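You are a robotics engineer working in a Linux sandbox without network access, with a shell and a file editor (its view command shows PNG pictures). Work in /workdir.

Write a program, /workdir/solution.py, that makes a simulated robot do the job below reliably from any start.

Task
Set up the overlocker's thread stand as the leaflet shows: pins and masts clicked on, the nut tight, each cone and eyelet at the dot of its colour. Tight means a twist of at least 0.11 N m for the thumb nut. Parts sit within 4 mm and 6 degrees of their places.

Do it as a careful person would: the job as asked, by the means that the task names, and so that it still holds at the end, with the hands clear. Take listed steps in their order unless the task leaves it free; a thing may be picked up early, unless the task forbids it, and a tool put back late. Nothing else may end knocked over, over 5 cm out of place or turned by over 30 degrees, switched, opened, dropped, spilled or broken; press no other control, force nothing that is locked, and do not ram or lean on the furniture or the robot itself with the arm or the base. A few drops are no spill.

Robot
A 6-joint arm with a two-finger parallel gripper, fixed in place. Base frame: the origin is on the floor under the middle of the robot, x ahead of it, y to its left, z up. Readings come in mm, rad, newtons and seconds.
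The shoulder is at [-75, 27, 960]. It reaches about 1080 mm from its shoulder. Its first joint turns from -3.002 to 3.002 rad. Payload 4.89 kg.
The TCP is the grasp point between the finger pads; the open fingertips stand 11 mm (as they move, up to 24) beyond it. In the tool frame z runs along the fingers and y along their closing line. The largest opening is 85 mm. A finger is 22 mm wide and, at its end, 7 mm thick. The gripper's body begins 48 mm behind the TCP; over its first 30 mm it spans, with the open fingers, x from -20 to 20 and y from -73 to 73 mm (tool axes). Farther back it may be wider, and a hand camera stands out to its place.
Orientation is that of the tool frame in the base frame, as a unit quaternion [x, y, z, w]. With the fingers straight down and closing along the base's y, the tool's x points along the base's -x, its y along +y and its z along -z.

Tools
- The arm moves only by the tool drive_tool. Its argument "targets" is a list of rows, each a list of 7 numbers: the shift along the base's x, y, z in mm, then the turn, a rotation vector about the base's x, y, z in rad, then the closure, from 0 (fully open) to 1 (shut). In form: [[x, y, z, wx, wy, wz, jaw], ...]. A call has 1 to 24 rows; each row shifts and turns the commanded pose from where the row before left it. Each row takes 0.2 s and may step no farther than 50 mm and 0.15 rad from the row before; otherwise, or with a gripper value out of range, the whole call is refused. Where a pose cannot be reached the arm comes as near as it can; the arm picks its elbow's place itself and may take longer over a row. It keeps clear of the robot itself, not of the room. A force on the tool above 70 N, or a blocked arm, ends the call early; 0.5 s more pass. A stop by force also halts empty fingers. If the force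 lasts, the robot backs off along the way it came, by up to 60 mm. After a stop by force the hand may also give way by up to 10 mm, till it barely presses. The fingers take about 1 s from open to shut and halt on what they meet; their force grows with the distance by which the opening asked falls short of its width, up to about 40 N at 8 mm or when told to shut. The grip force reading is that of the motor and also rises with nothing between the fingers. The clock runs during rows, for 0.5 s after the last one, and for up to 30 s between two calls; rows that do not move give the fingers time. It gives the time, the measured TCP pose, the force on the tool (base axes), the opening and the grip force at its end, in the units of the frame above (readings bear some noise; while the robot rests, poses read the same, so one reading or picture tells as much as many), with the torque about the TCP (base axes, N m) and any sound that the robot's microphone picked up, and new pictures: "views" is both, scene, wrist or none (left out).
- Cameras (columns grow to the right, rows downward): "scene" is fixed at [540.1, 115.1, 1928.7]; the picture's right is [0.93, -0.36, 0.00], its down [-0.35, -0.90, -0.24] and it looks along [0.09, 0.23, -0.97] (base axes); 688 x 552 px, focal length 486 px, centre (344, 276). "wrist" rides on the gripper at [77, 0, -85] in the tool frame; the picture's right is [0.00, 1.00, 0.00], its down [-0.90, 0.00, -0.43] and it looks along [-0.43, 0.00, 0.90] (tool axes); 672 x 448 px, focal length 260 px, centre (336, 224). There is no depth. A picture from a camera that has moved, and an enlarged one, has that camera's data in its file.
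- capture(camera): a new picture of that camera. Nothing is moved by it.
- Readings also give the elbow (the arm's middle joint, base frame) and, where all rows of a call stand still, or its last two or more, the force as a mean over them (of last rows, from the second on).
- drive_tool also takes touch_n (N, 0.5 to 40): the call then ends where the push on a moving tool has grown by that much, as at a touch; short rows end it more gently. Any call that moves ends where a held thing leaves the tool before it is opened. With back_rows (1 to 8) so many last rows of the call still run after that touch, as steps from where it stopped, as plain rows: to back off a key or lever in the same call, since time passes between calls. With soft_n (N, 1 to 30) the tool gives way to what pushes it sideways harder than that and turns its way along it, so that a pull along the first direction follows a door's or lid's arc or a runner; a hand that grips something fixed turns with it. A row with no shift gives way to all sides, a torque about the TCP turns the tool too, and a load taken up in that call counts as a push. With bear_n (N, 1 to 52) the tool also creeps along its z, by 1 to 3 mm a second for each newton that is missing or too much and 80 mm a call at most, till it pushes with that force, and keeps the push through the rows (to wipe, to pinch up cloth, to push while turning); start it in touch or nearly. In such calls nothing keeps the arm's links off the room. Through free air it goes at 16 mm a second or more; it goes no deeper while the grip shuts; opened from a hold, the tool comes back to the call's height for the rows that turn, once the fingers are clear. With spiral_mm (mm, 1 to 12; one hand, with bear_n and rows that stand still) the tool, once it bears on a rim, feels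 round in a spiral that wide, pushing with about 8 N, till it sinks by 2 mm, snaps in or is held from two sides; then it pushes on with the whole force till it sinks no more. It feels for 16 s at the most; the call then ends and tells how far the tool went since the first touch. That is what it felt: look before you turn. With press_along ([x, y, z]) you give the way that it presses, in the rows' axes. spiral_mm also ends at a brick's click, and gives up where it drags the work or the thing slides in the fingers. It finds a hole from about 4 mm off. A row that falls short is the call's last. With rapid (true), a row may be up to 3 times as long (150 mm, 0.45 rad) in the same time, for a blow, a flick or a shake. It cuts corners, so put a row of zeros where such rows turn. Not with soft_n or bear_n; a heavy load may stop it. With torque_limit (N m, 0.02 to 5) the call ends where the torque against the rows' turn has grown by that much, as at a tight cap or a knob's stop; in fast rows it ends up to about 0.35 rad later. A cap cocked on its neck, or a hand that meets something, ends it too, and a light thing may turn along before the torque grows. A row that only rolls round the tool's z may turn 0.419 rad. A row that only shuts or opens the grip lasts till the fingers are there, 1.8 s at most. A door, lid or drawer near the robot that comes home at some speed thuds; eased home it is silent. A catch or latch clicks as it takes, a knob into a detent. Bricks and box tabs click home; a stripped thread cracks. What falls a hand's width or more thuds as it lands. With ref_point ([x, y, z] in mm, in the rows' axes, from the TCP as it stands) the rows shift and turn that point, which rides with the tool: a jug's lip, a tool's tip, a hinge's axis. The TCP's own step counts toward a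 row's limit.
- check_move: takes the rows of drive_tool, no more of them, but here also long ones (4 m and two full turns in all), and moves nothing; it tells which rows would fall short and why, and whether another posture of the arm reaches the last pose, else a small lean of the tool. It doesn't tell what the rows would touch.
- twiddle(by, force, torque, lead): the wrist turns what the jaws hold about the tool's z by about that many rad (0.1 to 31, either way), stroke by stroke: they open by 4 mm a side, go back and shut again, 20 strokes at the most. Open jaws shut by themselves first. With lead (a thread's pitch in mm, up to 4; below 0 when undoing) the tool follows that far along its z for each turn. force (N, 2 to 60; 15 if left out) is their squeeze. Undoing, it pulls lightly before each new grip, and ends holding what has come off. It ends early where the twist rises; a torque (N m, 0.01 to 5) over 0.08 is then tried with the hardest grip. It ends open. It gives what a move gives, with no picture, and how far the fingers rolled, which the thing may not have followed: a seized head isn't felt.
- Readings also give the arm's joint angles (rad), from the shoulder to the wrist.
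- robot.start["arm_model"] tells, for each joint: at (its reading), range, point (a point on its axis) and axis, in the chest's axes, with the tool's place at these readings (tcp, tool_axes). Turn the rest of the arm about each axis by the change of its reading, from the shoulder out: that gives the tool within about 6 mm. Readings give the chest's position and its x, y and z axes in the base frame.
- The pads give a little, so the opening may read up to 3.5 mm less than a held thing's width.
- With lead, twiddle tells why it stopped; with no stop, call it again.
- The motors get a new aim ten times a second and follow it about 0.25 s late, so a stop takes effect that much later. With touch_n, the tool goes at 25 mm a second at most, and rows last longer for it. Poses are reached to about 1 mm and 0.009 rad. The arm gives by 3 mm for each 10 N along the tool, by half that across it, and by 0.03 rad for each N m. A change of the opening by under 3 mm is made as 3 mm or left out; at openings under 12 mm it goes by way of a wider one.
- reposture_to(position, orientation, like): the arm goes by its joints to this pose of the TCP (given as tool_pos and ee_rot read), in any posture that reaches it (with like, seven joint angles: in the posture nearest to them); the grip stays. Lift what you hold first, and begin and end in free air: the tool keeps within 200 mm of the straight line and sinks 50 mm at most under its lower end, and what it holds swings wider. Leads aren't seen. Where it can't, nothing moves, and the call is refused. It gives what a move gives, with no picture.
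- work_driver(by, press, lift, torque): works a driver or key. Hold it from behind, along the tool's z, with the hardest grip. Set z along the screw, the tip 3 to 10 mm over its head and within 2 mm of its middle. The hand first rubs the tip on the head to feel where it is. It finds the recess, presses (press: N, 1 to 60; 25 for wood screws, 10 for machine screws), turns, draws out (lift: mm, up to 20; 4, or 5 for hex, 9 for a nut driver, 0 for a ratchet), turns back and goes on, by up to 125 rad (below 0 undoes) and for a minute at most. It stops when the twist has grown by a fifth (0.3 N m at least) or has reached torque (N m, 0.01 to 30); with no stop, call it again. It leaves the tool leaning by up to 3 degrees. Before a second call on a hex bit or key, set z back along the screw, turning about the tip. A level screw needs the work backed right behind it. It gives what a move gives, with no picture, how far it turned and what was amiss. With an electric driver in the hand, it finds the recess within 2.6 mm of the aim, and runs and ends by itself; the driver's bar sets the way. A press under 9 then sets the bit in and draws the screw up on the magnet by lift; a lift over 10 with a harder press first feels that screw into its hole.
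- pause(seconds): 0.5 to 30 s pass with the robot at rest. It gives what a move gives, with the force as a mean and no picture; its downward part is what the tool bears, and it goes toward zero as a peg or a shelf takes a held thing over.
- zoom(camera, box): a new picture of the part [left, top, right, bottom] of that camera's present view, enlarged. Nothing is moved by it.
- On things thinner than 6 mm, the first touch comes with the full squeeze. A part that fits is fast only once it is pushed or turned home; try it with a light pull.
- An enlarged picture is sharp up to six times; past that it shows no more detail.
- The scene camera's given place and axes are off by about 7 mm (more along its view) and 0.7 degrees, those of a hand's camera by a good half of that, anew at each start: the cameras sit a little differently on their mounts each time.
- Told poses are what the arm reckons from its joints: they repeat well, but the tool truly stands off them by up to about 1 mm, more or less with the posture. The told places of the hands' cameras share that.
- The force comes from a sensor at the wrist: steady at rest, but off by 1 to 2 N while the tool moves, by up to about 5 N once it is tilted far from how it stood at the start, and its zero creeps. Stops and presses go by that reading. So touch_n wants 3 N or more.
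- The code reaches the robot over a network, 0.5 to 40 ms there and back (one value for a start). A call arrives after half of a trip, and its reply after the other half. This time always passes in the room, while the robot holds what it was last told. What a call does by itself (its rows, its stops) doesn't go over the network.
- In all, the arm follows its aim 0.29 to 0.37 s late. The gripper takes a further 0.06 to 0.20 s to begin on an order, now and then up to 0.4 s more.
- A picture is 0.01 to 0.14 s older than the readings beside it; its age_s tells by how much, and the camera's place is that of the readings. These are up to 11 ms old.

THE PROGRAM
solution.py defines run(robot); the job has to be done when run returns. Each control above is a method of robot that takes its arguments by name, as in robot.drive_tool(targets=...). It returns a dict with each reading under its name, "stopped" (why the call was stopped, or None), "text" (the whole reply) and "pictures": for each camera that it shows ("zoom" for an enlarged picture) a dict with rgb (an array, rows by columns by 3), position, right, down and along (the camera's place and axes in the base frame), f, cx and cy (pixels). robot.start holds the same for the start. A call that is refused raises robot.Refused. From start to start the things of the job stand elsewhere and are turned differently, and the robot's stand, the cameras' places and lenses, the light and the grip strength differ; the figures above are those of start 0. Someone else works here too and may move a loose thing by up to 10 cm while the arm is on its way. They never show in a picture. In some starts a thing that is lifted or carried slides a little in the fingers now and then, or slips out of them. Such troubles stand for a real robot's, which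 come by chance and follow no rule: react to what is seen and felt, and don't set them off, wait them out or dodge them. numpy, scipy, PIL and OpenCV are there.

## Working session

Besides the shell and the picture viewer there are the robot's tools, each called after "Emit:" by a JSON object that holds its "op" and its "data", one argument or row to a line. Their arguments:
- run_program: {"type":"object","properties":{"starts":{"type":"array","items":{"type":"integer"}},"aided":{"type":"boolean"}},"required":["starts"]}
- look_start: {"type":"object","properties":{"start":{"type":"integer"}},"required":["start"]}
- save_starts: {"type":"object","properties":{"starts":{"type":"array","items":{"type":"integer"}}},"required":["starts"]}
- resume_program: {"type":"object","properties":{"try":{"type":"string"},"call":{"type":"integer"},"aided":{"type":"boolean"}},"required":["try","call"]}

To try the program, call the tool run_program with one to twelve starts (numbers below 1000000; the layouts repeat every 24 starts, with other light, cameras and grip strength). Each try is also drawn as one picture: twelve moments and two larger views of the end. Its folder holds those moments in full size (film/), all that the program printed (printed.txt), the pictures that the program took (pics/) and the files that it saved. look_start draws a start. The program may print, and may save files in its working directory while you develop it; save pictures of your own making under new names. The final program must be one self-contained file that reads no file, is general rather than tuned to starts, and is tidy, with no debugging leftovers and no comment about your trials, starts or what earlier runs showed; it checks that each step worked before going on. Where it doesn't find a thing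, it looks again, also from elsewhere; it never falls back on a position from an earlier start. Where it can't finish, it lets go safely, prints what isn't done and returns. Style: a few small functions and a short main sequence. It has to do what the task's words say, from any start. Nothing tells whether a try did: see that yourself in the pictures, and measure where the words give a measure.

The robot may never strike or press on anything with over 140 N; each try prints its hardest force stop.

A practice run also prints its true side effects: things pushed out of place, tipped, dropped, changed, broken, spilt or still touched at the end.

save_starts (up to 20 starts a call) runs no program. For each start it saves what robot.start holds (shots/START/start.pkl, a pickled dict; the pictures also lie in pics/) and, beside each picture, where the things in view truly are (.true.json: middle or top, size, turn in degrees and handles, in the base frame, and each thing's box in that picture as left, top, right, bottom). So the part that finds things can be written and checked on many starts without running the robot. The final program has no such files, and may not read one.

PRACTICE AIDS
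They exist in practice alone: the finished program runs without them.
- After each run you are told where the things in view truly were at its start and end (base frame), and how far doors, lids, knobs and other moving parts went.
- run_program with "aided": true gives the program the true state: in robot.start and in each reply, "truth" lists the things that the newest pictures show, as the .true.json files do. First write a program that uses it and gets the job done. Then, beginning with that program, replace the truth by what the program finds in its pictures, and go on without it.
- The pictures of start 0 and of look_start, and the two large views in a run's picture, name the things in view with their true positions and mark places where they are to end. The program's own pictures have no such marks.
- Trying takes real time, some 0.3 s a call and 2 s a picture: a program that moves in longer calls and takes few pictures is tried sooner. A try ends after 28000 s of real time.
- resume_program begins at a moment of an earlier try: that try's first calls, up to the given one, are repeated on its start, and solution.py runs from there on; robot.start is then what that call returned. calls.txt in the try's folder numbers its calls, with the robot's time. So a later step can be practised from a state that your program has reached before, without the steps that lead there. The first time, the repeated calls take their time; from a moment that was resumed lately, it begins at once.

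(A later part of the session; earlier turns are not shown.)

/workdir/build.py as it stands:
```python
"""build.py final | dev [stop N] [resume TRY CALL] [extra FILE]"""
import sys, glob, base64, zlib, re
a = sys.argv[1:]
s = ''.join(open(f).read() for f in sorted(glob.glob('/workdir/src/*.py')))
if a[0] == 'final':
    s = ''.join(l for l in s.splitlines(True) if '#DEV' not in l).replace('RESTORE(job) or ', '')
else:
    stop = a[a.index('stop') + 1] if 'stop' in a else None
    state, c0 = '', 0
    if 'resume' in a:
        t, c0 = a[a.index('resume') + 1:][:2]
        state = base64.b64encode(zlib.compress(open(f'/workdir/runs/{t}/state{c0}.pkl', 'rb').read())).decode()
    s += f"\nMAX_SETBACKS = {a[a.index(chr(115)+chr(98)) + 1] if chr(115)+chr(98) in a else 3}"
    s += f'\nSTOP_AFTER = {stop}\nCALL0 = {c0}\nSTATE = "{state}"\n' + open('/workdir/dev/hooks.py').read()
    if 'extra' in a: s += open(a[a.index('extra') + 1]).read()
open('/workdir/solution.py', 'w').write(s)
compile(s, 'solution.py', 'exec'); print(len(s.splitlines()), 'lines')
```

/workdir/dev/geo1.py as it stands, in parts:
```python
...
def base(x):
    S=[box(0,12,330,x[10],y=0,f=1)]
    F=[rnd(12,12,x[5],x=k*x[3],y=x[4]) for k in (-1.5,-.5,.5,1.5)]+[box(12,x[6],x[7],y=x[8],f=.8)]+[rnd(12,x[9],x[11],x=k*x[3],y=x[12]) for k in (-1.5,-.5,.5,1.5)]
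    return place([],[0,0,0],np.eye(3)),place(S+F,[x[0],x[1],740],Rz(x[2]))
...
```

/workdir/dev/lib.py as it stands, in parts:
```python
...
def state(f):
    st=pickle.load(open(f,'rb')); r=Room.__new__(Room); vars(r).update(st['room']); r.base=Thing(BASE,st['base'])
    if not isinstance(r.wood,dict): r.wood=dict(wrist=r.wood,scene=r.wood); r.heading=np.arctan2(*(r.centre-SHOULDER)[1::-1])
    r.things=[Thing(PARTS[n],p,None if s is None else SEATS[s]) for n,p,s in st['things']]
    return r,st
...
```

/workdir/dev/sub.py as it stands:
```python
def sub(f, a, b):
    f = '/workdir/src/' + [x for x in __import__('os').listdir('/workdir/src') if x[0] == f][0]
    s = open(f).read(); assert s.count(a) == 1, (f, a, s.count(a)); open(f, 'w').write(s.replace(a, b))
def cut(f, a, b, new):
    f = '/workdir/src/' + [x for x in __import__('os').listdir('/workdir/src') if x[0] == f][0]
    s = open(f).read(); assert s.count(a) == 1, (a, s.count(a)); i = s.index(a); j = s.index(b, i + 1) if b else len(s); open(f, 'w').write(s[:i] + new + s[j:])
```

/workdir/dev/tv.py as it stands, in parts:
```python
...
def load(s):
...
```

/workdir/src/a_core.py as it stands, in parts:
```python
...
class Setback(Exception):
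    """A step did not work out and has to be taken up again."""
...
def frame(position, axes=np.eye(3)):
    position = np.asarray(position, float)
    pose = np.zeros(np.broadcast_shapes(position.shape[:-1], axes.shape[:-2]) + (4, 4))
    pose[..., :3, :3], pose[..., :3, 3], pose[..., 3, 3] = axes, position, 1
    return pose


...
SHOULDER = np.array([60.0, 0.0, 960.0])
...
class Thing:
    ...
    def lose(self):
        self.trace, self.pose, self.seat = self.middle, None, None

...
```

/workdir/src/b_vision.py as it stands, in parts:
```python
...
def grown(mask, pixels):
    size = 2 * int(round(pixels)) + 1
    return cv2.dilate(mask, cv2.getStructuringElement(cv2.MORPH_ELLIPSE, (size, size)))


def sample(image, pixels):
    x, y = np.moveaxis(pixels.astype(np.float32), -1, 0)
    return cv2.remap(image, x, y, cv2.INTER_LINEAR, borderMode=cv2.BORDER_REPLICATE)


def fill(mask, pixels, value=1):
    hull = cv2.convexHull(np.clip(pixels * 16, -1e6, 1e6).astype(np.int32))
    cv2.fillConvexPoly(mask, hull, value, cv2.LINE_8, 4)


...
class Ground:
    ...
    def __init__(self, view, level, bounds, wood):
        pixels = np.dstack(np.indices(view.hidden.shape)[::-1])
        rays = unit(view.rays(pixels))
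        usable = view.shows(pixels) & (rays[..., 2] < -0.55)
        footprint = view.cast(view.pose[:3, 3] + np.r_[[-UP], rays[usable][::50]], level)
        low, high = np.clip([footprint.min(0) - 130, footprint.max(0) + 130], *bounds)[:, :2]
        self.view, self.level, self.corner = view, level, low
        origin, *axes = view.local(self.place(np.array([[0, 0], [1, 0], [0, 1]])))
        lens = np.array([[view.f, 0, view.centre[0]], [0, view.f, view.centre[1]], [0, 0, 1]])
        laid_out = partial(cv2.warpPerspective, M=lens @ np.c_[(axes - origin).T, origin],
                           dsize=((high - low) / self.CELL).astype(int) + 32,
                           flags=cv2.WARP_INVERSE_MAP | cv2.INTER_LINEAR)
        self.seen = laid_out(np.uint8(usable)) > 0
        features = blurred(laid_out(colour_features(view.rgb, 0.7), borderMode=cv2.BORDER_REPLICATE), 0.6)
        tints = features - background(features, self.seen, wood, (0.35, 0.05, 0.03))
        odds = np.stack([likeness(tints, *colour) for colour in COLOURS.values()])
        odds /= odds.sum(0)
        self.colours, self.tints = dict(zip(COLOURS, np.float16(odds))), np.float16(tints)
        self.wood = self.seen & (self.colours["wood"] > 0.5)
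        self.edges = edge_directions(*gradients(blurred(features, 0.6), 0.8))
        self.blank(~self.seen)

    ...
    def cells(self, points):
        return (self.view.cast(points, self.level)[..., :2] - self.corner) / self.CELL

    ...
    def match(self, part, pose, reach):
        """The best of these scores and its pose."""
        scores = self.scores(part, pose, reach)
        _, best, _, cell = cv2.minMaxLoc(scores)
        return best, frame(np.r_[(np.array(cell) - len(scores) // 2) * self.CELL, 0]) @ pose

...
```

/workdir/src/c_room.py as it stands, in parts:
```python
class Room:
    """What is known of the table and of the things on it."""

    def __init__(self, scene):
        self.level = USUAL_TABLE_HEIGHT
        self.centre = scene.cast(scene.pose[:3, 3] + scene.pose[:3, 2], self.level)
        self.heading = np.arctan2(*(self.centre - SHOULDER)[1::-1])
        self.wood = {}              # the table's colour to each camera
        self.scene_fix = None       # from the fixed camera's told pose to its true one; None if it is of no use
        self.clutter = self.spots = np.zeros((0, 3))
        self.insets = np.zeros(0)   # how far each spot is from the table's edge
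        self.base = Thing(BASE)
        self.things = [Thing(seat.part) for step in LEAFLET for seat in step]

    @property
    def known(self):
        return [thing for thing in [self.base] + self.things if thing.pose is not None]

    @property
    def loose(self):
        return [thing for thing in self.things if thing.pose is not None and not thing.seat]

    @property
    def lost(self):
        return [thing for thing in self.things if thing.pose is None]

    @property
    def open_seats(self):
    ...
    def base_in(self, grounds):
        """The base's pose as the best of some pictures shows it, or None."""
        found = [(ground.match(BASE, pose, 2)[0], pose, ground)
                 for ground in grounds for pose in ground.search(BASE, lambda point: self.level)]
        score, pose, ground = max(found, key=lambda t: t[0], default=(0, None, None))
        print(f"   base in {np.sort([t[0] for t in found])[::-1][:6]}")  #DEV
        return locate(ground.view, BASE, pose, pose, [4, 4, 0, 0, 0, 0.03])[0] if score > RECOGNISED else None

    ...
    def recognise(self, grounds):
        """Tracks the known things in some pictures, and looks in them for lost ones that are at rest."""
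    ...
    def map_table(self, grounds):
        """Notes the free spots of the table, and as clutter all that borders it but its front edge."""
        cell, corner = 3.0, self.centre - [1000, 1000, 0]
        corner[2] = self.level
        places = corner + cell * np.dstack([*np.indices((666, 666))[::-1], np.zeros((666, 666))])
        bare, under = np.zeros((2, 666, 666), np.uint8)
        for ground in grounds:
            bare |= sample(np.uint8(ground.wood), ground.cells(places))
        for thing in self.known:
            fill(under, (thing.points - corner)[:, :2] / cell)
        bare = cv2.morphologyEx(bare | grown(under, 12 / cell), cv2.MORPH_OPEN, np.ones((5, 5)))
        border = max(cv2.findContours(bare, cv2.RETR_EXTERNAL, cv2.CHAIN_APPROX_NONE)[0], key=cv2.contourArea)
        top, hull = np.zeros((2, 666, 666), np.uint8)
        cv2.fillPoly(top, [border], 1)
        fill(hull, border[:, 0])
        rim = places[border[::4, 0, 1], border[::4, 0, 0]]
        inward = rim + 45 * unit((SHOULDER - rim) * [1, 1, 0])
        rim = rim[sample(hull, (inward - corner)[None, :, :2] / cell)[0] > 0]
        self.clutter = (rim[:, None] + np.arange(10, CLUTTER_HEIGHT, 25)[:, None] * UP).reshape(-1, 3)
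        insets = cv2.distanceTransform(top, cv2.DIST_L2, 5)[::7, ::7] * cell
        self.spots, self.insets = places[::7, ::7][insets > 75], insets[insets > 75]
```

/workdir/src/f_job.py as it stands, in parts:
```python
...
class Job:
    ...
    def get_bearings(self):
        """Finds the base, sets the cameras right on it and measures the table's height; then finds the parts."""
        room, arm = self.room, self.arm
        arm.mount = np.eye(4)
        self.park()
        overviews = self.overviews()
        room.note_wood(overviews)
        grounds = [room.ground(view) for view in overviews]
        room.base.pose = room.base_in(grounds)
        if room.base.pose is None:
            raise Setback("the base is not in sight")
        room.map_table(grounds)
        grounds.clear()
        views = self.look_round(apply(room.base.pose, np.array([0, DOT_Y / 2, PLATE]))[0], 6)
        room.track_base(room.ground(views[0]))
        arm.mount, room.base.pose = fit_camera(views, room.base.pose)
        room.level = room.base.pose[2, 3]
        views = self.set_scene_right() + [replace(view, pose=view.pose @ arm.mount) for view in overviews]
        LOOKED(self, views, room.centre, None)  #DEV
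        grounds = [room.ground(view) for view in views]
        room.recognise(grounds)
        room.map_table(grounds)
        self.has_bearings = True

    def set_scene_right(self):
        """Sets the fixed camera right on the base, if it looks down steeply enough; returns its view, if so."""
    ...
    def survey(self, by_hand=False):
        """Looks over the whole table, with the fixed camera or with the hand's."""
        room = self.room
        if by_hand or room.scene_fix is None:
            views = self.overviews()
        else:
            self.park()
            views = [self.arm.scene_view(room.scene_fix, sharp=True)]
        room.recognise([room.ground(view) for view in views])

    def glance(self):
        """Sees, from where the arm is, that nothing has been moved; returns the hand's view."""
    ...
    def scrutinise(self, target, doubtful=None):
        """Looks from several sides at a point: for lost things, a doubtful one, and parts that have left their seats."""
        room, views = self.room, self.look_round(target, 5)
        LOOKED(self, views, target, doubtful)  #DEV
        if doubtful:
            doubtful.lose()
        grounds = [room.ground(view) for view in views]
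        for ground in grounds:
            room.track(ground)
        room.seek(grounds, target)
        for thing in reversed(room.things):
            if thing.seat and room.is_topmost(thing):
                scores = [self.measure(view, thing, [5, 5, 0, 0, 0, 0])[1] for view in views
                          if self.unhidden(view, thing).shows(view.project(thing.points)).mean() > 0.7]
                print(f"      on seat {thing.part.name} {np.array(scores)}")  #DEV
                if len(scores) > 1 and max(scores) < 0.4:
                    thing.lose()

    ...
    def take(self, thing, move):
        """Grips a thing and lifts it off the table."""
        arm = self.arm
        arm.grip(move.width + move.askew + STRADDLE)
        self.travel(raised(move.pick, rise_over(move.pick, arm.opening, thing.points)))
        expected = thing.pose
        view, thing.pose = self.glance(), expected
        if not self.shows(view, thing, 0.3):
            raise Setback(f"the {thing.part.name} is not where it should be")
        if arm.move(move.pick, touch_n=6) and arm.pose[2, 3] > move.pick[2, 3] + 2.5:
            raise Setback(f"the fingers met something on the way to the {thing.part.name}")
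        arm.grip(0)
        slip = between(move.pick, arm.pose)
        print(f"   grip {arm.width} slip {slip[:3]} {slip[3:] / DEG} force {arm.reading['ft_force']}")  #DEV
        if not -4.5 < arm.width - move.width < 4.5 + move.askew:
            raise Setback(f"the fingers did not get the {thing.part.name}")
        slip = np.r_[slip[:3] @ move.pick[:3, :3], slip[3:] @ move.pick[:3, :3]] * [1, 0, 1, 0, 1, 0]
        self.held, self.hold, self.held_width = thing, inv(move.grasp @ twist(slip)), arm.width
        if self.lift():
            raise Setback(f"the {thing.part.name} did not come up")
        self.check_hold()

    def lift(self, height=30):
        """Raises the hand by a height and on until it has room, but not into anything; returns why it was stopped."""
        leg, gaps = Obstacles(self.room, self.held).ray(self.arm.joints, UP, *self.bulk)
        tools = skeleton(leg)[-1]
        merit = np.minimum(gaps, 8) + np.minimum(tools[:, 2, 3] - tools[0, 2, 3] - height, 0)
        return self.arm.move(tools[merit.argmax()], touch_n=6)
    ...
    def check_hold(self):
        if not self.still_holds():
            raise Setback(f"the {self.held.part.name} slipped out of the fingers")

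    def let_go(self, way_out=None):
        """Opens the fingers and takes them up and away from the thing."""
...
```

View /workdir/pics/m.png

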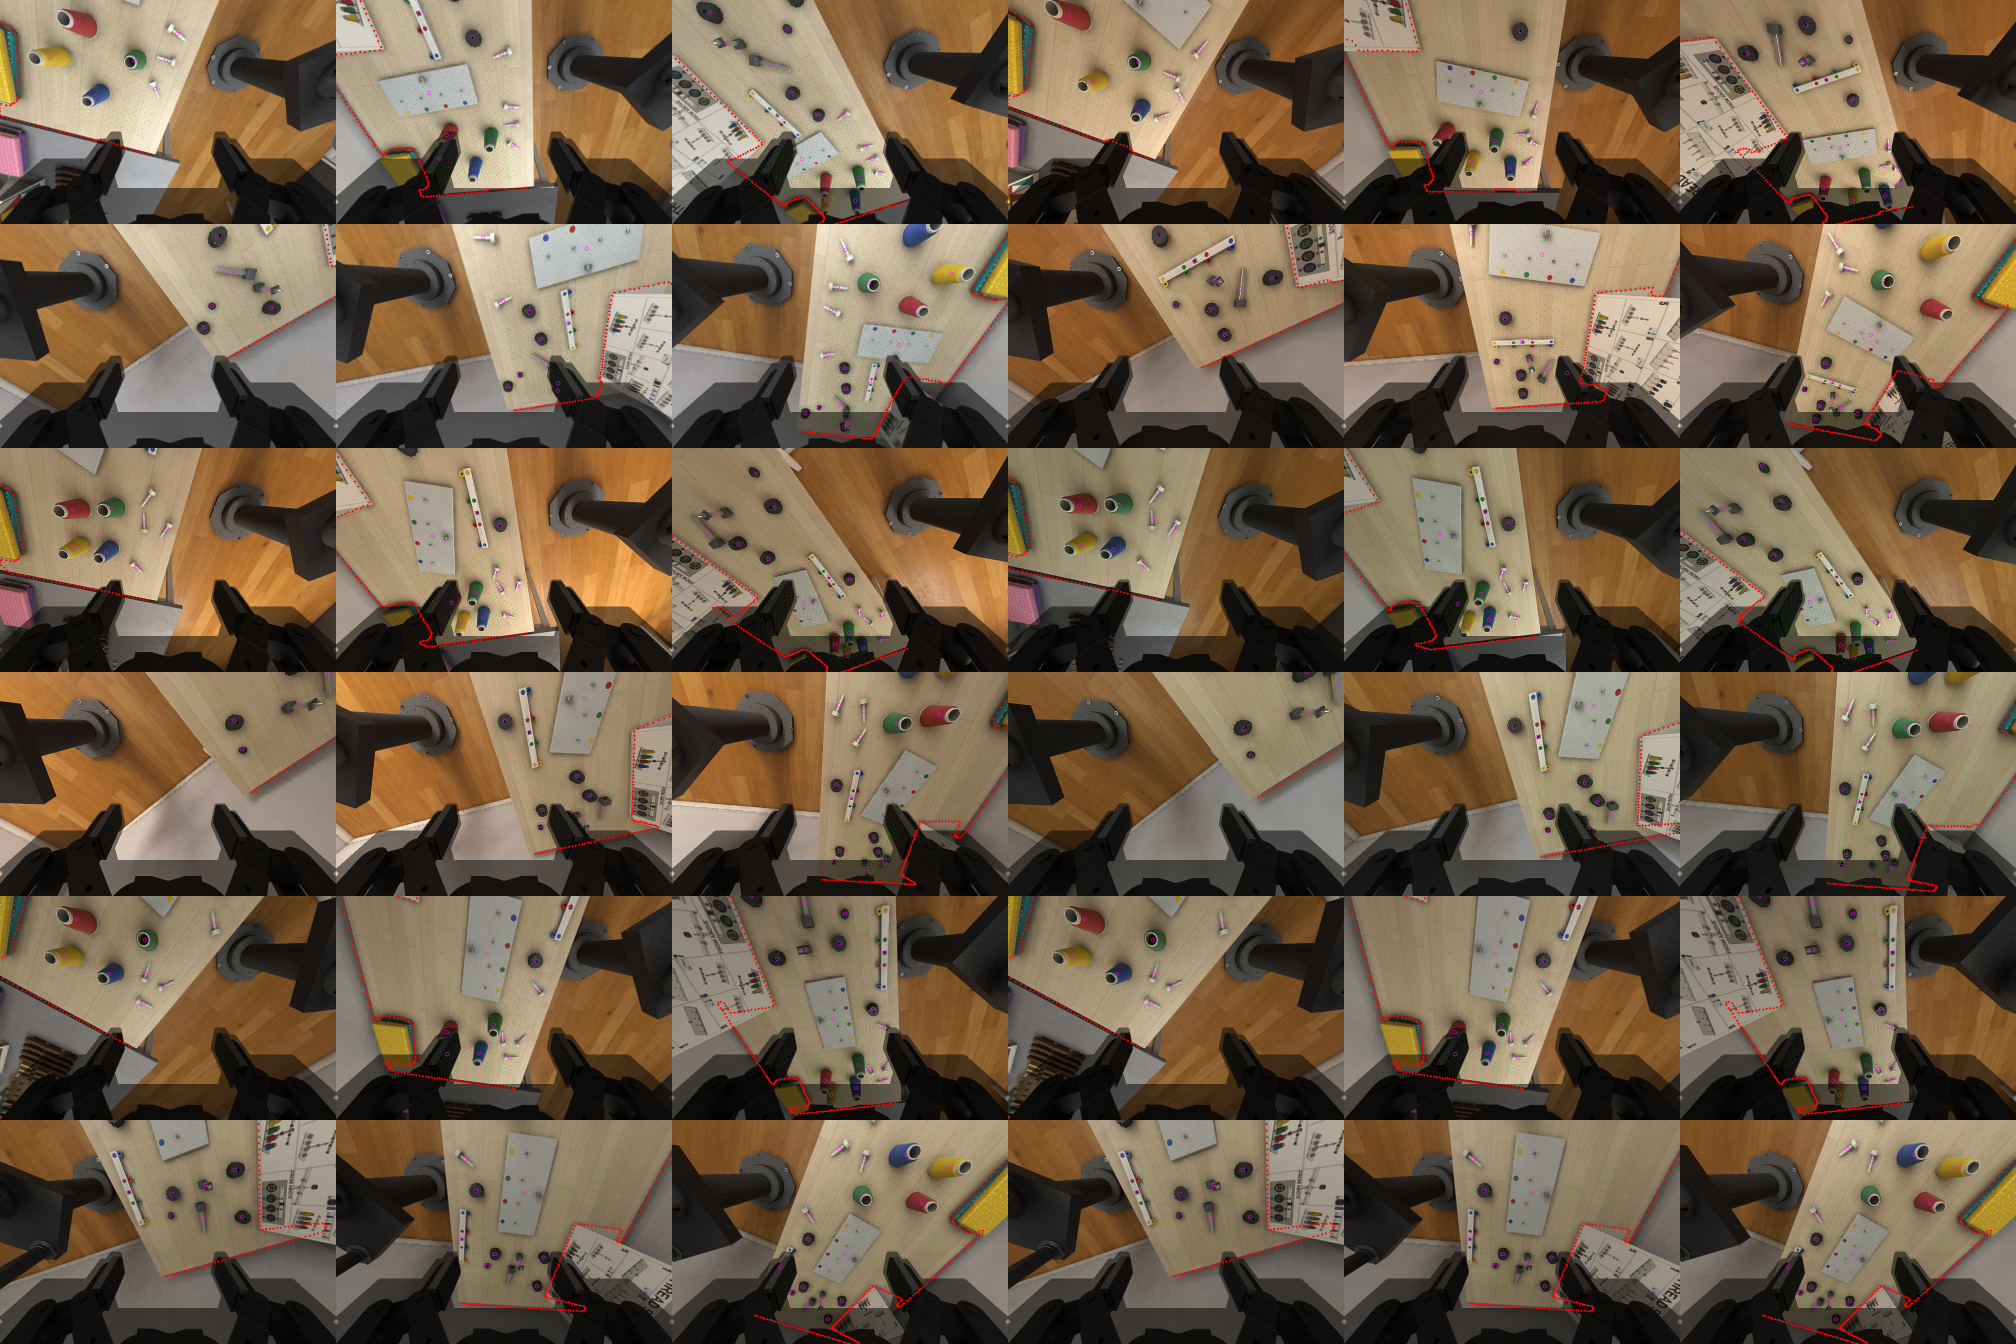

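```bash
cd /workdir && cat dev/sub.py && python3 - <<'E'
exec(open('dev/sub.py').read())
sub('c','''        self.heading = np.arctan2(*(self.centre - SHOULDER)[1::-1])
''','')
sub('c','''        self.clutter = self.spots = np.zeros((0, 3))
''','''        self.bare = np.zeros((MAP_CELLS, MAP_CELLS), np.uint8)   # where the table's top has been seen
        self.clutter = self.spots = np.zeros((0, 3))
''')
sub('c','''    @property
    def known(self):''','''    @property
    def heading(self):
        return np.arctan2(*(self.centre - SHOULDER)[1::-1])

    @property
    def known(self):''')
sub('c','''class Room:
''','''MAP_CELLS, MAP_CELL = 1000, 3.0   # of the map round the robot: cells along a side, and their size


class Room:
''')
cut('c','        cell, corner = 3.0, self.centre - [1000','        rim = places[border','''        corner = np.array([-MAP_CELLS * MAP_CELL / 2] * 2 + [self.level])
        places = corner + MAP_CELL * np.dstack([*np.indices(self.bare.shape)[::-1], 0 * self.bare])
        under, top, hull = np.zeros((3, MAP_CELLS, MAP_CELLS), np.uint8)
        for ground in grounds:
            self.bare |= sample(np.uint8(ground.wood), ground.cells(places))
        for thing in self.known:
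            fill(under, (thing.points - corner)[:, :2] / MAP_CELL)
        bare = cv2.morphologyEx(self.bare | grown(under, 12 / MAP_CELL), cv2.MORPH_OPEN, np.ones((5, 5)))
        border = max(cv2.findContours(bare, cv2.RETR_EXTERNAL, cv2.CHAIN_APPROX_NONE)[0], key=cv2.contourArea)
        cv2.fillPoly(top, [border], 1)
        fill(hull, border[:, 0])
''')
sub('c','''(inward - corner)[None, :, :2] / cell)''','''(inward - corner)[None, :, :2] / MAP_CELL)''')
sub('c','''[::7, ::7] * cell
        self.spots, self.insets = places[::7, ::7][insets > 75], insets[insets > 75]
''','''[::7, ::7] * MAP_CELL
        self.spots, self.insets = places[::7, ::7][insets > 75], insets[insets > 75]
        self.centre = self.spots.mean(0)
''')
E
sed -n '/def map_table/,/^# -----/p' src/c_room.py; python3 - <<'E'
exec(open('/workdir/dev/lib.py').read())
for s in (83,177,178,97,73,80):
    f=sorted(glob.glob(f'runs/032_start{s}/state*.pkl'))[-1]
    st=pickle.load(open(f,'rb'))['room']; c=st['spots'].mean(0)
    print(s,st['heading'],np.arctan2(*(c-SHOULDER)[1::-1]),c,st['centre'], np.ptp(np.arctan2(*(st['spots']-SHOULDER).T[1::-1])), np.arctan2(*(st['spots']-SHOULDER).T[1::-1]).min())
E
```

```text
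def sub(f, a, b):
    f = '/workdir/src/' + [x for x in __import__('os').listdir('/workdir/src') if x[0] == f][0]
    s = open(f).read(); assert s.count(a) == 1, (f, a, s.count(a)); open(f, 'w').write(s.replace(a, b))
def cut(f, a, b, new):
    f = '/workdir/src/' + [x for x in __import__('os').listdir('/workdir/src') if x[0] == f][0]
    s = open(f).read(); assert s.count(a) == 1, (a, s.count(a)); i = s.index(a); j = s.index(b, i + 1) if b else len(s); open(f, 'w').write(s[:i] + new + s[j:])
    def map_table(self, grounds):
        """Notes the free spots of the table, and as clutter all that borders it but its front edge."""
        corner = np.array([-MAP_CELLS * MAP_CELL / 2] * 2 + [self.level])
        places = corner + MAP_CELL * np.dstack([*np.indices(self.bare.shape)[::-1], 0 * self.bare])
        under, top, hull = np.zeros((3, MAP_CELLS, MAP_CELLS), np.uint8)
        for ground in grounds:
            self.bare |= sample(np.uint8(ground.wood), ground.cells(places))
        for thing in self.known:
            fill(under, (thing.points - corner)[:, :2] / MAP_CELL)
        bare = cv2.morphologyEx(self.bare | grown(under, 12 / MAP_CELL), cv2.MORPH_OPEN, np.ones((5, 5)))
        border = max(cv2.findContours(bare, cv2.RETR_EXTERNAL, cv2.CHAIN_APPROX_NONE)[0], key=cv2.contourArea)
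        cv2.fillPoly(top, [border], 1)
        fill(hull, border[:, 0])
        rim = places[border[::4, 0, 1], border[::4, 0, 0]]
        inward = rim + 45 * unit((SHOULDER - rim) * [1, 1, 0])
        rim = rim[sample(hull, (inward - corner)[None, :, :2] / MAP_CELL)[0] > 0]
        self.clutter = (rim[:, None] + np.arange(10, CLUTTER_HEIGHT, 25)[:, None] * UP).reshape(-1, 3)
        insets = cv2.distanceTransform(top, cv2.DIST_L2, 5)[::7, ::7] * MAP_CELL
        self.spots, self.insets = places[::7, ::7][insets > 75], insets[insets > 75]
        self.centre = self.spots.mean(0)


83 0.2569459031596717 0.5198958962895865 [689.15 360.14 740.25] [855.47 209.01 740.  ] 1.6149600975374276 -0.1837022160594277
177 0.6295506285327087 0.7246870970595626 [628.59 503.43 740.19] [681.83 452.96 740.  ] 1.5899689487575328 -0.0761067171450022
178 0.7530612120709829 0.8739977096201776 [514.9  543.6  740.53] [500.97 413.34 740.  ] 1.669790425344375 -0.0264606205098787
97 0.5360662530527169 0.6713456923968861 [700.44 508.8  741.04] [699.17 379.73 740.  ] 1.4673833608570062 -0.059180119719190814
73 0.552257508660835 0.6667248650211842 [702.04 505.24 741.82] [688.43 387.25 740.  ] 1.4928444774332184 -0.07326803650709096
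80 -0.6476289871351605 -0.6065451875287646 [ 612.54 -383.35  740.12] [ 485.1  -321.58  740.  ] 1.7794438979133673 -1.6152561994887744
```

```bash
cd /workdir && python3 - <<'E'
exec(open('dev/sub.py').read())
sub('f','''        room.base.pose = room.base_in(grounds)
        if room.base.pose is None:
            raise Setback("the base is not in sight")
        room.map_table(grounds)
''','''        room.base.pose = room.base_in(grounds)
        room.map_table(grounds)
        if room.base.pose is None:
            raise Setback("the base is not in sight")
''')
sub('f','''        grounds = [room.ground(view) for view in views]
        room.recognise(grounds)
        room.map_table(grounds)
        self.has_bearings = True
''','''        grounds = [room.ground(view) for view in views]
        room.recognise(grounds)
        room.bare[:] = 0
        room.map_table(grounds)
        self.has_bearings = True
''')
sub('f','''        room.recognise([room.ground(view) for view in views])

    def glance''','''        grounds = [room.ground(view) for view in views]
        room.recognise(grounds)
        room.map_table(grounds)

    def glance''')
sub('b','''        self.seen = laid_out(np.uint8(usable)) > 0
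''','''        self.seen = laid_out(np.uint8(usable)) > 0
        self.seen[[0, -1]] = self.seen[:, [0, -1]] = False
''')
E
sed -i 's/; r.heading=np.arctan2(\*(r.centre-SHOULDER)\[1::-1\])//; s/vars(r).update(st\[.room.\]); r.base/vars(r).update({k:v for k,v in st["room"].items() if k!="heading"}); r.base/' dev/lib.py; grep -n "def state" -A4 dev/lib.py; cat dev/inject.py; grep -n "does not sit\|did not get\|pop" runs/028*/printed.txt
```

```text
14:def state(f):
15-    st=pickle.load(open(f,'rb')); r=Room.__new__(Room); vars(r).update({k:v for k,v in st["room"].items() if k!="heading"}); r.base=Thing(BASE,st['base'])
16-    if not isinstance(r.wood,dict): r.wood=dict(wrist=r.wood,scene=r.wood)
17-    r.things=[Thing(PARTS[n],p,None if s is None else SEATS[s]) for n,p,s in st['things']]
18-    return r,st

# ---- practice only: let go of parts on the way to their seats
REAL_CAP = 4200
_approach, _follow, _checkpoint = Job.approach, Arm.follow, CHECKPOINT
def approach(self, seat, hover):
    rng = _D.setdefault('rng', np.random.default_rng(int(abs(self.room.base.pose[0, 3]) * 1000)))
    if seat not in _D.setdefault('dropped', []):
        _D['dropped'].append(seat)
        if rng.random() < {PIN: .2, HOLDER: .17, MAST: .4, EXTENSION: .4, BAR: .45, NUT: .5}.get(seat.part, .35): _D['drop'] = rng.uniform(.03, .9)
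    return _approach(self, seat, hover)
def follow(self, path, strides):
    share = _D.pop('drop', None)
    if share is None: return _follow(self, path, strides)
    p = skeleton(path)[-1][:, :3, 3]; gone = np.cumsum(norm(np.diff(p, axis=0)))
    n = max(int((gone < share * gone[-1]).sum()), 2)
    _follow(self, path[:n], strides[:n])
    self.grip(self.width + 10); self.grip(0)
    print(f"   INJECTED drop at share {share:.2f} at {self.pose[:3, 3]}")
    _follow(self, path[n - 1:], strides[n - 1:])
Job.approach, Arm.follow = approach, follow
def CHECKPOINT(job):
    _checkpoint(job)
    if time.time() - _D['t0'] > REAL_CAP: raise SystemExit
runs/028_start50/printed.txt:190:Setback: the long mast does not sit in the hand as it should.
runs/028_start52/printed.txt:34:Setback: the spool pin does not sit in the hand as it should.
runs/028_start52/printed.txt:48:Setback: the fingers did not get the spool pin.
runs/028_start54/printed.txt:34:Setback: the spool pin does not sit in the hand as it should.
runs/028_start55/printed.txt:176:Setback: the long mast does not sit in the hand as it should.
runs/028_start56/printed.txt:44:Setback: the spool pin does not sit in the hand as it should.
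runs/028_start56/printed.txt:152:Setback: the spool pin does not sit in the hand as it should.
runs/028_start56/printed.txt:219:   ! 354 drive_tool None pop
runs/028_start56/printed.txt:272:Setback: the cone holder does not sit in the hand as it should.
runs/028_start58/printed.txt:126:Setback: the spool pin does not sit in the hand as it should.
runs/028_start59/printed.txt:55:Setback: the spool pin does not sit in the hand as it should.
```

```bash
cd /workdir && python3 - <<'E'
exec(open('dev/sub.py').read())
sub('c','''        bare = cv2.morphologyEx(self.bare | grown(under, 12 / MAP_CELL), cv2.MORPH_OPEN, np.ones((5, 5)))
''','''        self.bare |= grown(under, 12 / MAP_CELL)
        bare = cv2.morphologyEx(self.bare, cv2.MORPH_OPEN, np.ones((5, 5)))
''')
E
sed -n 24,52p runs/028_start52/printed.txt | cut -c1-260; echo; sed -n 183,192p runs/028_start50/printed.txt | cut -c1-260; echo; sed -n 195,285p runs/028_start56/printed.txt | cut -c1-220
```

```text
   route 13 nodes of 152 least 15 lows [29 35 31 19 32 35 24]
   down [ 0.43  0.06 -0.5 ]
@call 37 clock 104.4 real 213 cpu 47
   examine spool pin 0.88 [173.66 704.9  773.71] moved [0. 0. 0.] | true spool pin [ 0.34  0.1  -0.71] yaw -85.0 tilt 0 z [740.0, 806.0]
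   plan spool pin cost 0 w 8 askew 0.0 up 1 seat True lean 0->0 q [1.22 0.75 1.48 2.23 1.57 0.09] -> [ 0.7   0.95  1.05  2.    1.57 -0.1 ]
   confirm spool pin 0.88 [-0.04 -0.32] | true spool pin [ 0.53  0.56 -0.71] yaw -85.0 tilt 0 z [740.0, 806.0]
   grip 8.0 slip [ 0.03 -0.04  0.25] [ 0.22 -0.13  0.09] force [0.4, 0.9, -0.2]
   route 15 nodes of 554 least 16 lows [28 30 31 32 33 34 35 36]
   INJECTED drop at share 0.13 at [224.1 739.6 819.2]
   hold 0.09 slide -7.3 | true spool pin [-11.85 -12.07 -17.38] yaw -114.0 tilt 40 z [750.0, 820.0]
Setback: the spool pin does not sit in the hand as it should.
   last: taken
   route 8 nodes of 70 least 20 lows [64 52 41 30]
   down [-0.37  0.27 24.1 ]
   look round [658.42 525.78 756.71] call 67
   follow spool pin 0.56 bare 0.19
   follow guide bar 0.53 bare 0.06
   follow spool pin 0.55 bare 0.35
@call 73 clock 176.5 real 307 cpu 65
   examine spool pin 0.58 [395.   587.76 773.71] moved [ -9. -12.   0.] | true spool pin [ 23.    16.24 -24.71] yaw -35.0 tilt 99 z [728.0, 769.0]
   plan spool pin cost 0 w 8 askew 0.0 up 1 seat True lean 0->0 q [ 0.85  0.68  1.61  2.29  1.57 -0.11] -> [ 0.7   0.95  1.05  2.    1.57 -0.1 ]
   follow spool pin 0.58 bare 0.20
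   confirm spool pin 0.45 [2.26 2.6 ] | true spool pin [ 23.2   16.18 -24.71] yaw -35.0 tilt 99 z [728.0, 769.0]
   grip 0.0 slip [-0.2   0.08 -0.25] [-0.    0.26  0.03] force [-0.1, 0.2, 0.5]
Setback: the fingers did not get the spool pin.
   last: clock: 197.8 | tool_pos: [394.6, 587.9, 788.8] | ee_rot: [-0.462, 0.887, 0.001, -0.002] | ft_force: [-0.1, 0.2, 0.5] | mean force: [-0.07, 0.2, 0.68] | ft_torque: [-0.03, -0.01, 0.02] | gripper_width: 0.0 | gripper_force: 22.0 | joint angles: [0.853, 
   look round [658.42 525.78 756.71] call 93
   follow spool pin 0.56 bare 0.13
   follow guide bar 0.53 bare 0.06

   examine long mast 0.81 [718.88 326.79 802.98] moved [0. 0. 0.] | true long mast [ 1.12 -0.79 -0.98] yaw -40.0 tilt 0 z [740.0, 865.0]
   plan long mast cost 7 w 12 askew 0.0 up 1 seat True lean 0->0 q [ 0.28  0.74  1.37  2.11  1.57 -0.6 ] -> [ 0.59  0.84  1.16  2.    1.57 -0.23]
   confirm long mast 0.81 [-0.07  0.33] | true long mast [ 0.91  0.27 -0.98] yaw -40.0 tilt 0 z [740.0, 865.0]
   grip 12.1 slip [-0.29 -0.13 -0.12] [ 0.15 -0.06 -0.17] force [0.1, 0.1, 0.2]
   route 9 nodes of 292 least 15 lows [31 35 39 43 47]
   INJECTED drop at share 0.23 at [706.  375.8 863.5]
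   hold 0.10 slide 12.7 | true long mast [  9.41 -13.39 -46.95] yaw -43.0 tilt 20 z [751.0, 883.0]
Setback: the long mast does not sit in the hand as it should.
   last: taken
   route 7 nodes of 28 least 16 lows [50 42 33 24]

   confirm spool pin 0.85 [ 0.03 -0.16] | true spool pin [-0.25 -1.02 -1.2 ] yaw 52.0 tilt 98 z [729.0, 768.0]
   grip 7.8 slip [-0.25 -0.18  0.16] [-0.01 -0.06  0.  ] force [-0.9, 0.1, -1.0]
   route 14 nodes of 219 least 20 lows [29 36 28 42 46 41 25]
   down [ 0.24  0.04 -1.13]
@call 320 clock 733.0 real 889 cpu 189
   examine spool pin 0.92 [ 147.12 -658.08  773.58] moved [-1.5  0.   0. ] | true spool pin [ 0.88 -0.92 -0.58] yaw -25.0 tilt 0 z [740.0, 806.0]
   plan spool pin cost 0 w 8 askew 0.0 up 1 seat True lean 0->0 q [-1.64  0.66  1.65  2.31  1.57  0.1 ] -> [-1.09  0.57  1.77  2.34  1.57 -0.  ]
   confirm spool pin 0.92 [ 0.23 -0.14] | true spool pin [ 0.14 -1.44 -0.58] yaw -25.0 tilt 0 z [740.0, 806.0]
   grip 7.8 slip [ 0.24  0.06 -0.62] [-0.24  0.1  -0.3 ] force [0.4, -0.3, 0.7]
   route 14 nodes of 498 least 16 lows [29 30 31 32 33 34 35]
   hold 0.84 slide 0.4 | true spool pin [ 0.75 -1.53 -1.06] yaw 12.0 tilt 0 z [776.0, 842.0]
   base 0.98 [ 0.21 -0.2   0.09]
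   touch [-0.5  -0.14  7.14] [0.3, -0.3, 0.8] [0.04, 0.06, -0.03]
      bear [462.6, -478.5, 800.1] [-5.1, 5.9, 23.6] [0.27, 0.25, -0.01] None
   pressed [-0.6  -0.24  0.24] [-2.9, 1.7, 5.1] snap
   base 0.98 [-0.04  0.18  0.12]
   confirm spool pin 0.81 [-0.49  0.32] | true spool pin [-0.45 -1.53 -0.58] yaw 13.0 tilt 0 z [752.0, 818.0]
@call 341 clock 765.8 real 924 cpu 192
   examine cone holder 0.92 [ 459.99 -692.34  756.43] moved [1.5 4.5 0. ] | true cone holder [ 1.01 -1.66 -0.43] yaw -131.0 tilt 0 z [740.0, 772.0]
   plan cone holder cost 1 w 50 askew 0.0 up 1 seat True lean 0->0 q [-1.22  0.97  1.13  2.1   1.57  0.09] -> [-0.71  0.65  1.68  2.33  1.57 -0.42]
   confirm cone holder 0.90 [ 0.3  -0.05] | true cone holder [ 1.03 -1.3  -0.43] yaw -131.0 tilt 0 z [740.0, 772.0]
   grip 50.8 slip [ 0.13 -0.7   0.31] [-0.04  0.32 -0.3 ] force [0.6, -0.6, 0.4]
   route 16 nodes of 1066 least 16 lows [29 40 18 27 36 44 51 90]
   INJECTED drop at share 0.26 at [ 530.4 -607.7  787. ]
   ! 354 drive_tool None pop
Setback: the cone holder slipped out of the fingers.
   last: clock: 791.5 | tool_pos: [634.8, -319.1, 858.0] | ee_rot: [0.145, 0.989, 0.002, -0.001] | ft_force: [0.6, -0.9, -0.3] | ft_torque: [0.14, 0.08, -0.01] | gripper_width: 43.7 | gripper_force: 37.6 | joint angles: 
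   look round [ 557.78 -408.04  756.58] call 367
   follow guide bar 0.57 bare 0.02
      sighting black [ 672.78 -363.04  788.58] 0.49
      fit cone holder 0.81 [ 668.3  -345.09  777.21]
   sought cone holder 0.81 [ 679.43 -356.22  775.27] slant 97 | true cone holder [0.57 0.22 0.73] yaw -145.0 tilt 98 z [737.0, 815.0]
   settled [ 679.43 -356.22  775.76] slant 97 astray True seat False | true cone holder [0.57 0.22 0.24] yaw -145.0 tilt 98 z [737.0, 815.0]
      on seat spool pin [0.67 0.52 0.68 0.58 0.55]
      on seat spool pin [0.75 0.51 0.58 0.63 0.43]
      on seat spool pin [0.77 0.42 0.55 0.63 0.54]
      on seat spool pin [0.2  0.26 0.   0.44]
@call 374 clock 828.4 real 992 cpu 203
      bear [521.4, -426.5, 841.3] [-1.5, 1.3, 28.5] [0.12, 0.14, -0.01] None
      bear [578.3, -373.0, 841.1] [-2.1, 1.4, 28.6] [0.09, 0.18, -0.01] None
      bear [464.0, -480.1, 841.2] [-0.9, 1.5, 28.4] [0.13, 0.19, -0.01] None
   look round [ 557.78 -408.04  756.58] call 407
   follow guide bar 0.58 bare 0.02
      on seat spool pin [0.63 0.51 0.68 0.55 0.52]
      on seat spool pin [0.75 0.5  0.6  0.65 0.43]
      on seat spool pin [0.8  0.44 0.54 0.55 0.54]
      on seat spool pin [ 0.17  0.33 -0.02  0.42]
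@call 407 clock 890.5 real 1056 cpu 205
   look round [ 679.43 -356.22  775.76] call 417
      sighting black [ 679.43 -356.22  780.58] 0.57
      fit cone holder 0.83 [ 668.57 -344.77  776.77]
   sought cone holder 0.83 [ 679.43 -356.22  775.26] slant 96 | true cone holder [0.57 0.22 0.74] yaw -145.0 tilt 98 z [737.0, 815.0]
   settled [ 679.43 -356.22  775.76] slant 97 astray True seat False | true cone holder [0.57 0.22 0.24] yaw -145.0 tilt 98 z [737.0, 815.0]
      on seat spool pin [0.67 0.6  0.53]
      on seat spool pin [0.67 0.51 0.48 0.57 0.49]
      on seat spool pin [0.63 0.56 0.44 0.48]
      on seat spool pin [0.5  0.36 0.17 0.12 0.24]
   plan cone holder cost 374 w 50 askew 0.0 up -0 seat False lean 2->2 q [-0.71  0.78  1.44  2.18  1.57  0.1 ] -> [-0.28  0.66  1.72  2.35  1.59 -0.63]
   confirm cone holder 0.93 [0.19 0.65] | true cone holder [0.57 0.22 0.24] yaw -145.0 tilt 98 z [737.0, 815.0]
   grip 49.3 slip [-0.43 -0.13 -0.53] [-0.07  0.4  -0.16] force [0.5, -0.4, -0.1]
   route 12 nodes of 121 least 17 lows [37 34 31 60 57 22]
   down [-0.65  0.39 -0.2 ]
@call 429 clock 947.0 real 1111 cpu 213
   examine cone holder 0.90 [ 433.31 -297.07  756.43] moved [-1.5  0.   0. ] | true cone holder [ 1.69 -0.93 -0.43] yaw 113.0 tilt 0 z [740.0, 772.0]
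   plan cone holder cost 1 w 50 askew 0.0 up 1 seat True lean 0->0 q [-0.96  0.41  2.23  2.64  1.57  0.09] -> [-0.71  0.65  1.68  2.33  1.57 -0.42]
   confirm cone holder 0.91 [0.27 0.54] | true cone holder [ 1.08 -0.71 -0.43] yaw 113.0 tilt 0 z [740.0, 772.0]
   grip 50.5 slip [0.18 0.29 0.31] [0.16 0.04 0.1 ] force [-0.2, -0.6, 0.1]
   route 10 nodes of 524 least 16 lows [ 34  45  58 103 117]
   hold 0.90 slide -0.1 | true cone holder [ 0.3  -0.94 -0.6 ] yaw 155.0 tilt 1 z [834.0, 867.0]
   base 0.98 [-0.98 -0.44 -0.28]
   touch [-0.53 -0.23 12.71] [0.2, -0.3, -0.5] [0.06, 0.04, -0.01]
      bear [634.4, -319.9, 793.3] [1.6, -1.4, 5.5] [0.12, 0.05, -0.02] None
   pressed [-0.03 -0.23  6.11] [1.1, -1.1, 2.4] 
   touch [ 0.27 -0.53  4.71] [0.3, -0.6, -0.3] [0.09, 0.03, 0.0]
      bear [633.8, -320.0, 790.2] [-0.9, 0.5, 7.0] [0.04, -0.05, 0.0] None
   pressed [ 0.17 -0.63  2.81] [0.2, -0.5, 0.6] 
   hold 0.24 slide -7.7 | true cone holder [ 6.25 -3.08  4.71] yaw 153.0 tilt 35 z [818.0, 876.0]
Setback: the cone holder does not sit in the hand as it should.
   last: taken
   route 8 nodes of 101 least 21 lows [122  90  61  35]
   down [-0.38  0.96 13.81]
   look round [ 556.79 -408.47  756.58] call 468
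   follow guide bar 0.57 bare 0.02
      on seat spool pin [0.64 0.51 0.71 0.61 0.51]
      on seat spool pin [0.72 0.51 0.49 0.66 0.45]
      on seat spool pin [0.78 0.45 0.56 0.59 0.48]
      on seat spool pin [ 0.12  0.03 -0.01  0.07]
@call 475 clock 1025.3 real 1191 cpu 222
   look round [ 633.79 -319.42  785.58] call 491
      sighting white [ 588.79 -264.42  756.58] 0.38
      fit spool pin 0.65 [ 623.85 -303.87  764.81]
```

```bash
cd /workdir && python3 - <<'E'
import glob,re,numpy as np,collections
d=collections.defaultdict(list)
for f in sorted(glob.glob('runs/02[5-8]*/printed.txt')):
    for l in open(f):
        m=re.match(r'\s+on seat (.*) \[(.*)\]',l)
        if m:
            s=np.array(m[2].split(),float)
            if len(s)>1: d[m[1].replace('yellow ','').replace('green ','').replace('red ','').replace('blue ','')].append((round(s.mean(),2),round(s.max(),2),f[5:17]))
for k,v in d.items():
    v.sort(); print(k,len(v),v[:14])
E
```

```text
spool pin 209 [(np.float64(0.05), np.float64(0.12), '028_start56/'), (np.float64(0.22), np.float64(0.42), '028_start56/'), (np.float64(0.22), np.float64(0.44), '028_start56/'), (np.float64(0.28), np.float64(0.5), '028_start56/'), (np.float64(0.49), np.float64(0.56), '026_start0/p'), (np.float64(0.5), np.float64(0.52), '027_start35/'), (np.float64(0.52), np.float64(0.54), '026_start10/'), (np.float64(0.52), np.float64(0.59), '026_start0/p'), (np.float64(0.53), np.float64(0.61), '028_start56/'), (np.float64(0.53), np.float64(0.63), '028_start56/'), (np.float64(0.54), np.float64(0.67), '028_start56/'), (np.float64(0.55), np.float64(0.57), '026_start10/'), (np.float64(0.55), np.float64(0.58), '026_start10/'), (np.float64(0.55), np.float64(0.59), '026_start0/p')]
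cone holder 217 [(np.float64(0.43), np.float64(0.47), '027_start25/'), (np.float64(0.44), np.float64(0.44), '027_start25/'), (np.float64(0.46), np.float64(0.5), '027_start25/'), (np.float64(0.46), np.float64(0.5), '027_start25/'), (np.float64(0.5), np.float64(0.55), '027_start25/'), (np.float64(0.72), np.float64(0.74), '027_start30/'), (np.float64(0.74), np.float64(0.75), '026_start10/'), (np.float64(0.74), np.float64(0.76), '026_start10/'), (np.float64(0.75), np.float64(0.76), '026_start10/'), (np.float64(0.76), np.float64(0.78), '027_start28/'), (np.float64(0.78), np.float64(0.81), '027_start28/'), (np.float64(0.78), np.float64(0.81), '027_start28/'), (np.float64(0.78), np.float64(0.81), '027_start28/'), (np.float64(0.78), np.float64(0.84), '027_start28/')]
mast extension 34 [(np.float64(0.62), np.float64(0.68), '026_start0/p'), (np.float64(0.67), np.float64(0.7), '026_start0/p'), (np.float64(0.68), np.float64(0.72), '026_start0/p'), (np.float64(0.68), np.float64(0.73), '026_start0/p'), (np.float64(0.68), np.float64(0.74), '026_start0/p'), (np.float64(0.69), np.float64(0.74), '027_start32/'), (np.float64(0.7), np.float64(0.73), '027_start33/'), (np.float64(0.7), np.float64(0.74), '026_start0/p'), (np.float64(0.7), np.float64(0.74), '027_start33/'), (np.float64(0.7), np.float64(0.75), '026_start0/p'), (np.float64(0.7), np.float64(0.76), '027_start32/'), (np.float64(0.7), np.float64(0.79), '027_start28/'), (np.float64(0.7), np.float64(0.8), '027_start28/'), (np.float64(0.71), np.float64(0.75), '026_start0/p')]
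long mast 63 [(np.float64(0.63), np.float64(0.68), '027_start30/'), (np.float64(0.64), np.float64(0.72), '027_start30/'), (np.float64(0.64), np.float64(0.74), '027_start30/'), (np.float64(0.64), np.float64(0.75), '027_start30/'), (np.float64(0.65), np.float64(0.8), '027_start30/'), (np.float64(0.66), np.float64(0.69), '026_start11/'), (np.float64(0.66), np.float64(0.77), '027_start30/'), (np.float64(0.68), np.float64(0.76), '027_start35/'), (np.float64(0.69), np.float64(0.75), '027_start30/'), (np.float64(0.69), np.float64(0.77), '027_start35/'), (np.float64(0.7), np.float64(0.71), '027_start30/'), (np.float64(0.7), np.float64(0.82), '027_start30/'), (np.float64(0.7), np.float64(0.82), '027_start30/'), (np.float64(0.71), np.float64(0.77), '027_start35/')]
thumb nut 14 [(np.float64(0.74), np.float64(0.8), '026_start2/p'), (np.float64(0.82), np.float64(0.86), '028_start59/'), (np.float64(0.82), np.float64(0.91), '027_start27/'), (np.float64(0.84), np.float64(0.84), '028_start56/'), (np.float64(0.85), np.float64(0.94), '028_start56/'), (np.float64(0.86), np.float64(0.93), '028_start56/'), (np.float64(0.88), np.float64(0.93), '027_start25/'), (np.float64(0.89), np.float64(0.92), '027_start25/'), (np.float64(0.9), np.float64(0.92), '026_start5/p'), (np.float64(0.9), np.float64(0.94), '027_start25/'), (np.float64(0.9), np.float64(0.94), '027_start25/'), (np.float64(0.9), np.float64(0.95), '027_start25/'), (np.float64(0.91), np.float64(0.93), '027_start25/'), (np.float64(0.91), np.float64(0.95), '027_start25/')]
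cone 22 [(np.float64(0.76), np.float64(0.84), '026_start2/p'), (np.float64(0.76), np.float64(0.86), '028_start56/'), (np.float64(0.77), np.float64(0.84), '028_start56/'), (np.float64(0.8), np.float64(0.85), '028_start59/'), (np.float64(0.81), np.float64(0.93), '028_start56/'), (np.float64(0.82), np.float64(0.9), '028_start56/'), (np.float64(0.83), np.float64(0.85), '027_start25/'), (np.float64(0.83), np.float64(0.88), '027_start25/'), (np.float64(0.83), np.float64(0.88), '027_start25/'), (np.float64(0.83), np.float64(0.89), '027_start25/'), (np.float64(0.84), np.float64(0.85), '027_start25/'), (np.float64(0.84), np.float64(0.86), '027_start25/'), (np.float64(0.84), np.float64(0.87), '026_start5/p'), (np.float64(0.84), np.float64(0.88), '026_start5/p')]
guide bar 7 [(np.float64(0.89), np.float64(0.91), '027_start27/'), (np.float64(0.9), np.float64(0.92), '027_start25/'), (np.float64(0.9), np.float64(0.92), '027_start27/'), (np.float64(0.9), np.float64(0.93), '027_start27/'), (np.float64(0.94), np.float64(0.94), '027_start27/'), (np.float64(0.94), np.float64(0.94), '027_start27/'), (np.float64(0.95), np.float64(0.96), '028_start56/')]
```

```bash
cd /workdir && python3 - <<'E'
exec(open('dev/sub.py').read())
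sub('f','len(scores) > 1 and max(scores) < 0.4','len(scores) > 1 and np.mean(scores) < 0.35')
sub('f','''        self.check_hold()
        self.let_go()
        thing.pose = frame((thing.pose - goal)[:3, 3] * [1, 1, 0]) @ goal
''','''        self.check_hold()
        self.let_go()
        error = (thing.pose - goal)[:3, 3]
        thing.pose = frame(error * [1, 1, 0]) @ goal
        if error[2] > 8:
            thing.lose()
''')
E
grep -h "   down \[" runs/02[2-8]*/printed.txt | python3 -c "
import sys,re,numpy as np
z=np.array([float(l.split('[')[1].rstrip(']\n ').split()[-1]) for l in sys.stdin]); print(len(z),np.sort(z)[:8],np.sort(z)[-40:])"
rm -rf bak/src_033; cp -r src bak/src_033; python3 build.py dev sb 12
```

```text
372 [-10.55  -9.19  -2.65  -2.57  -2.49  -2.34  -2.31  -2.12] [ 2.39  2.47  2.6   2.62  2.69  2.71  2.73  2.81  2.87  3.23  4.33  4.73
  5.25  7.86  9.8  11.9  13.19 13.81 14.1  14.45 15.7  21.4  22.3  22.7
 23.2  23.4  23.9  24.1  24.1  24.6  24.8  27.5  28.9  30.8  33.3  33.8
 34.1  34.3  34.6  56.7 ]
2144 lines
```

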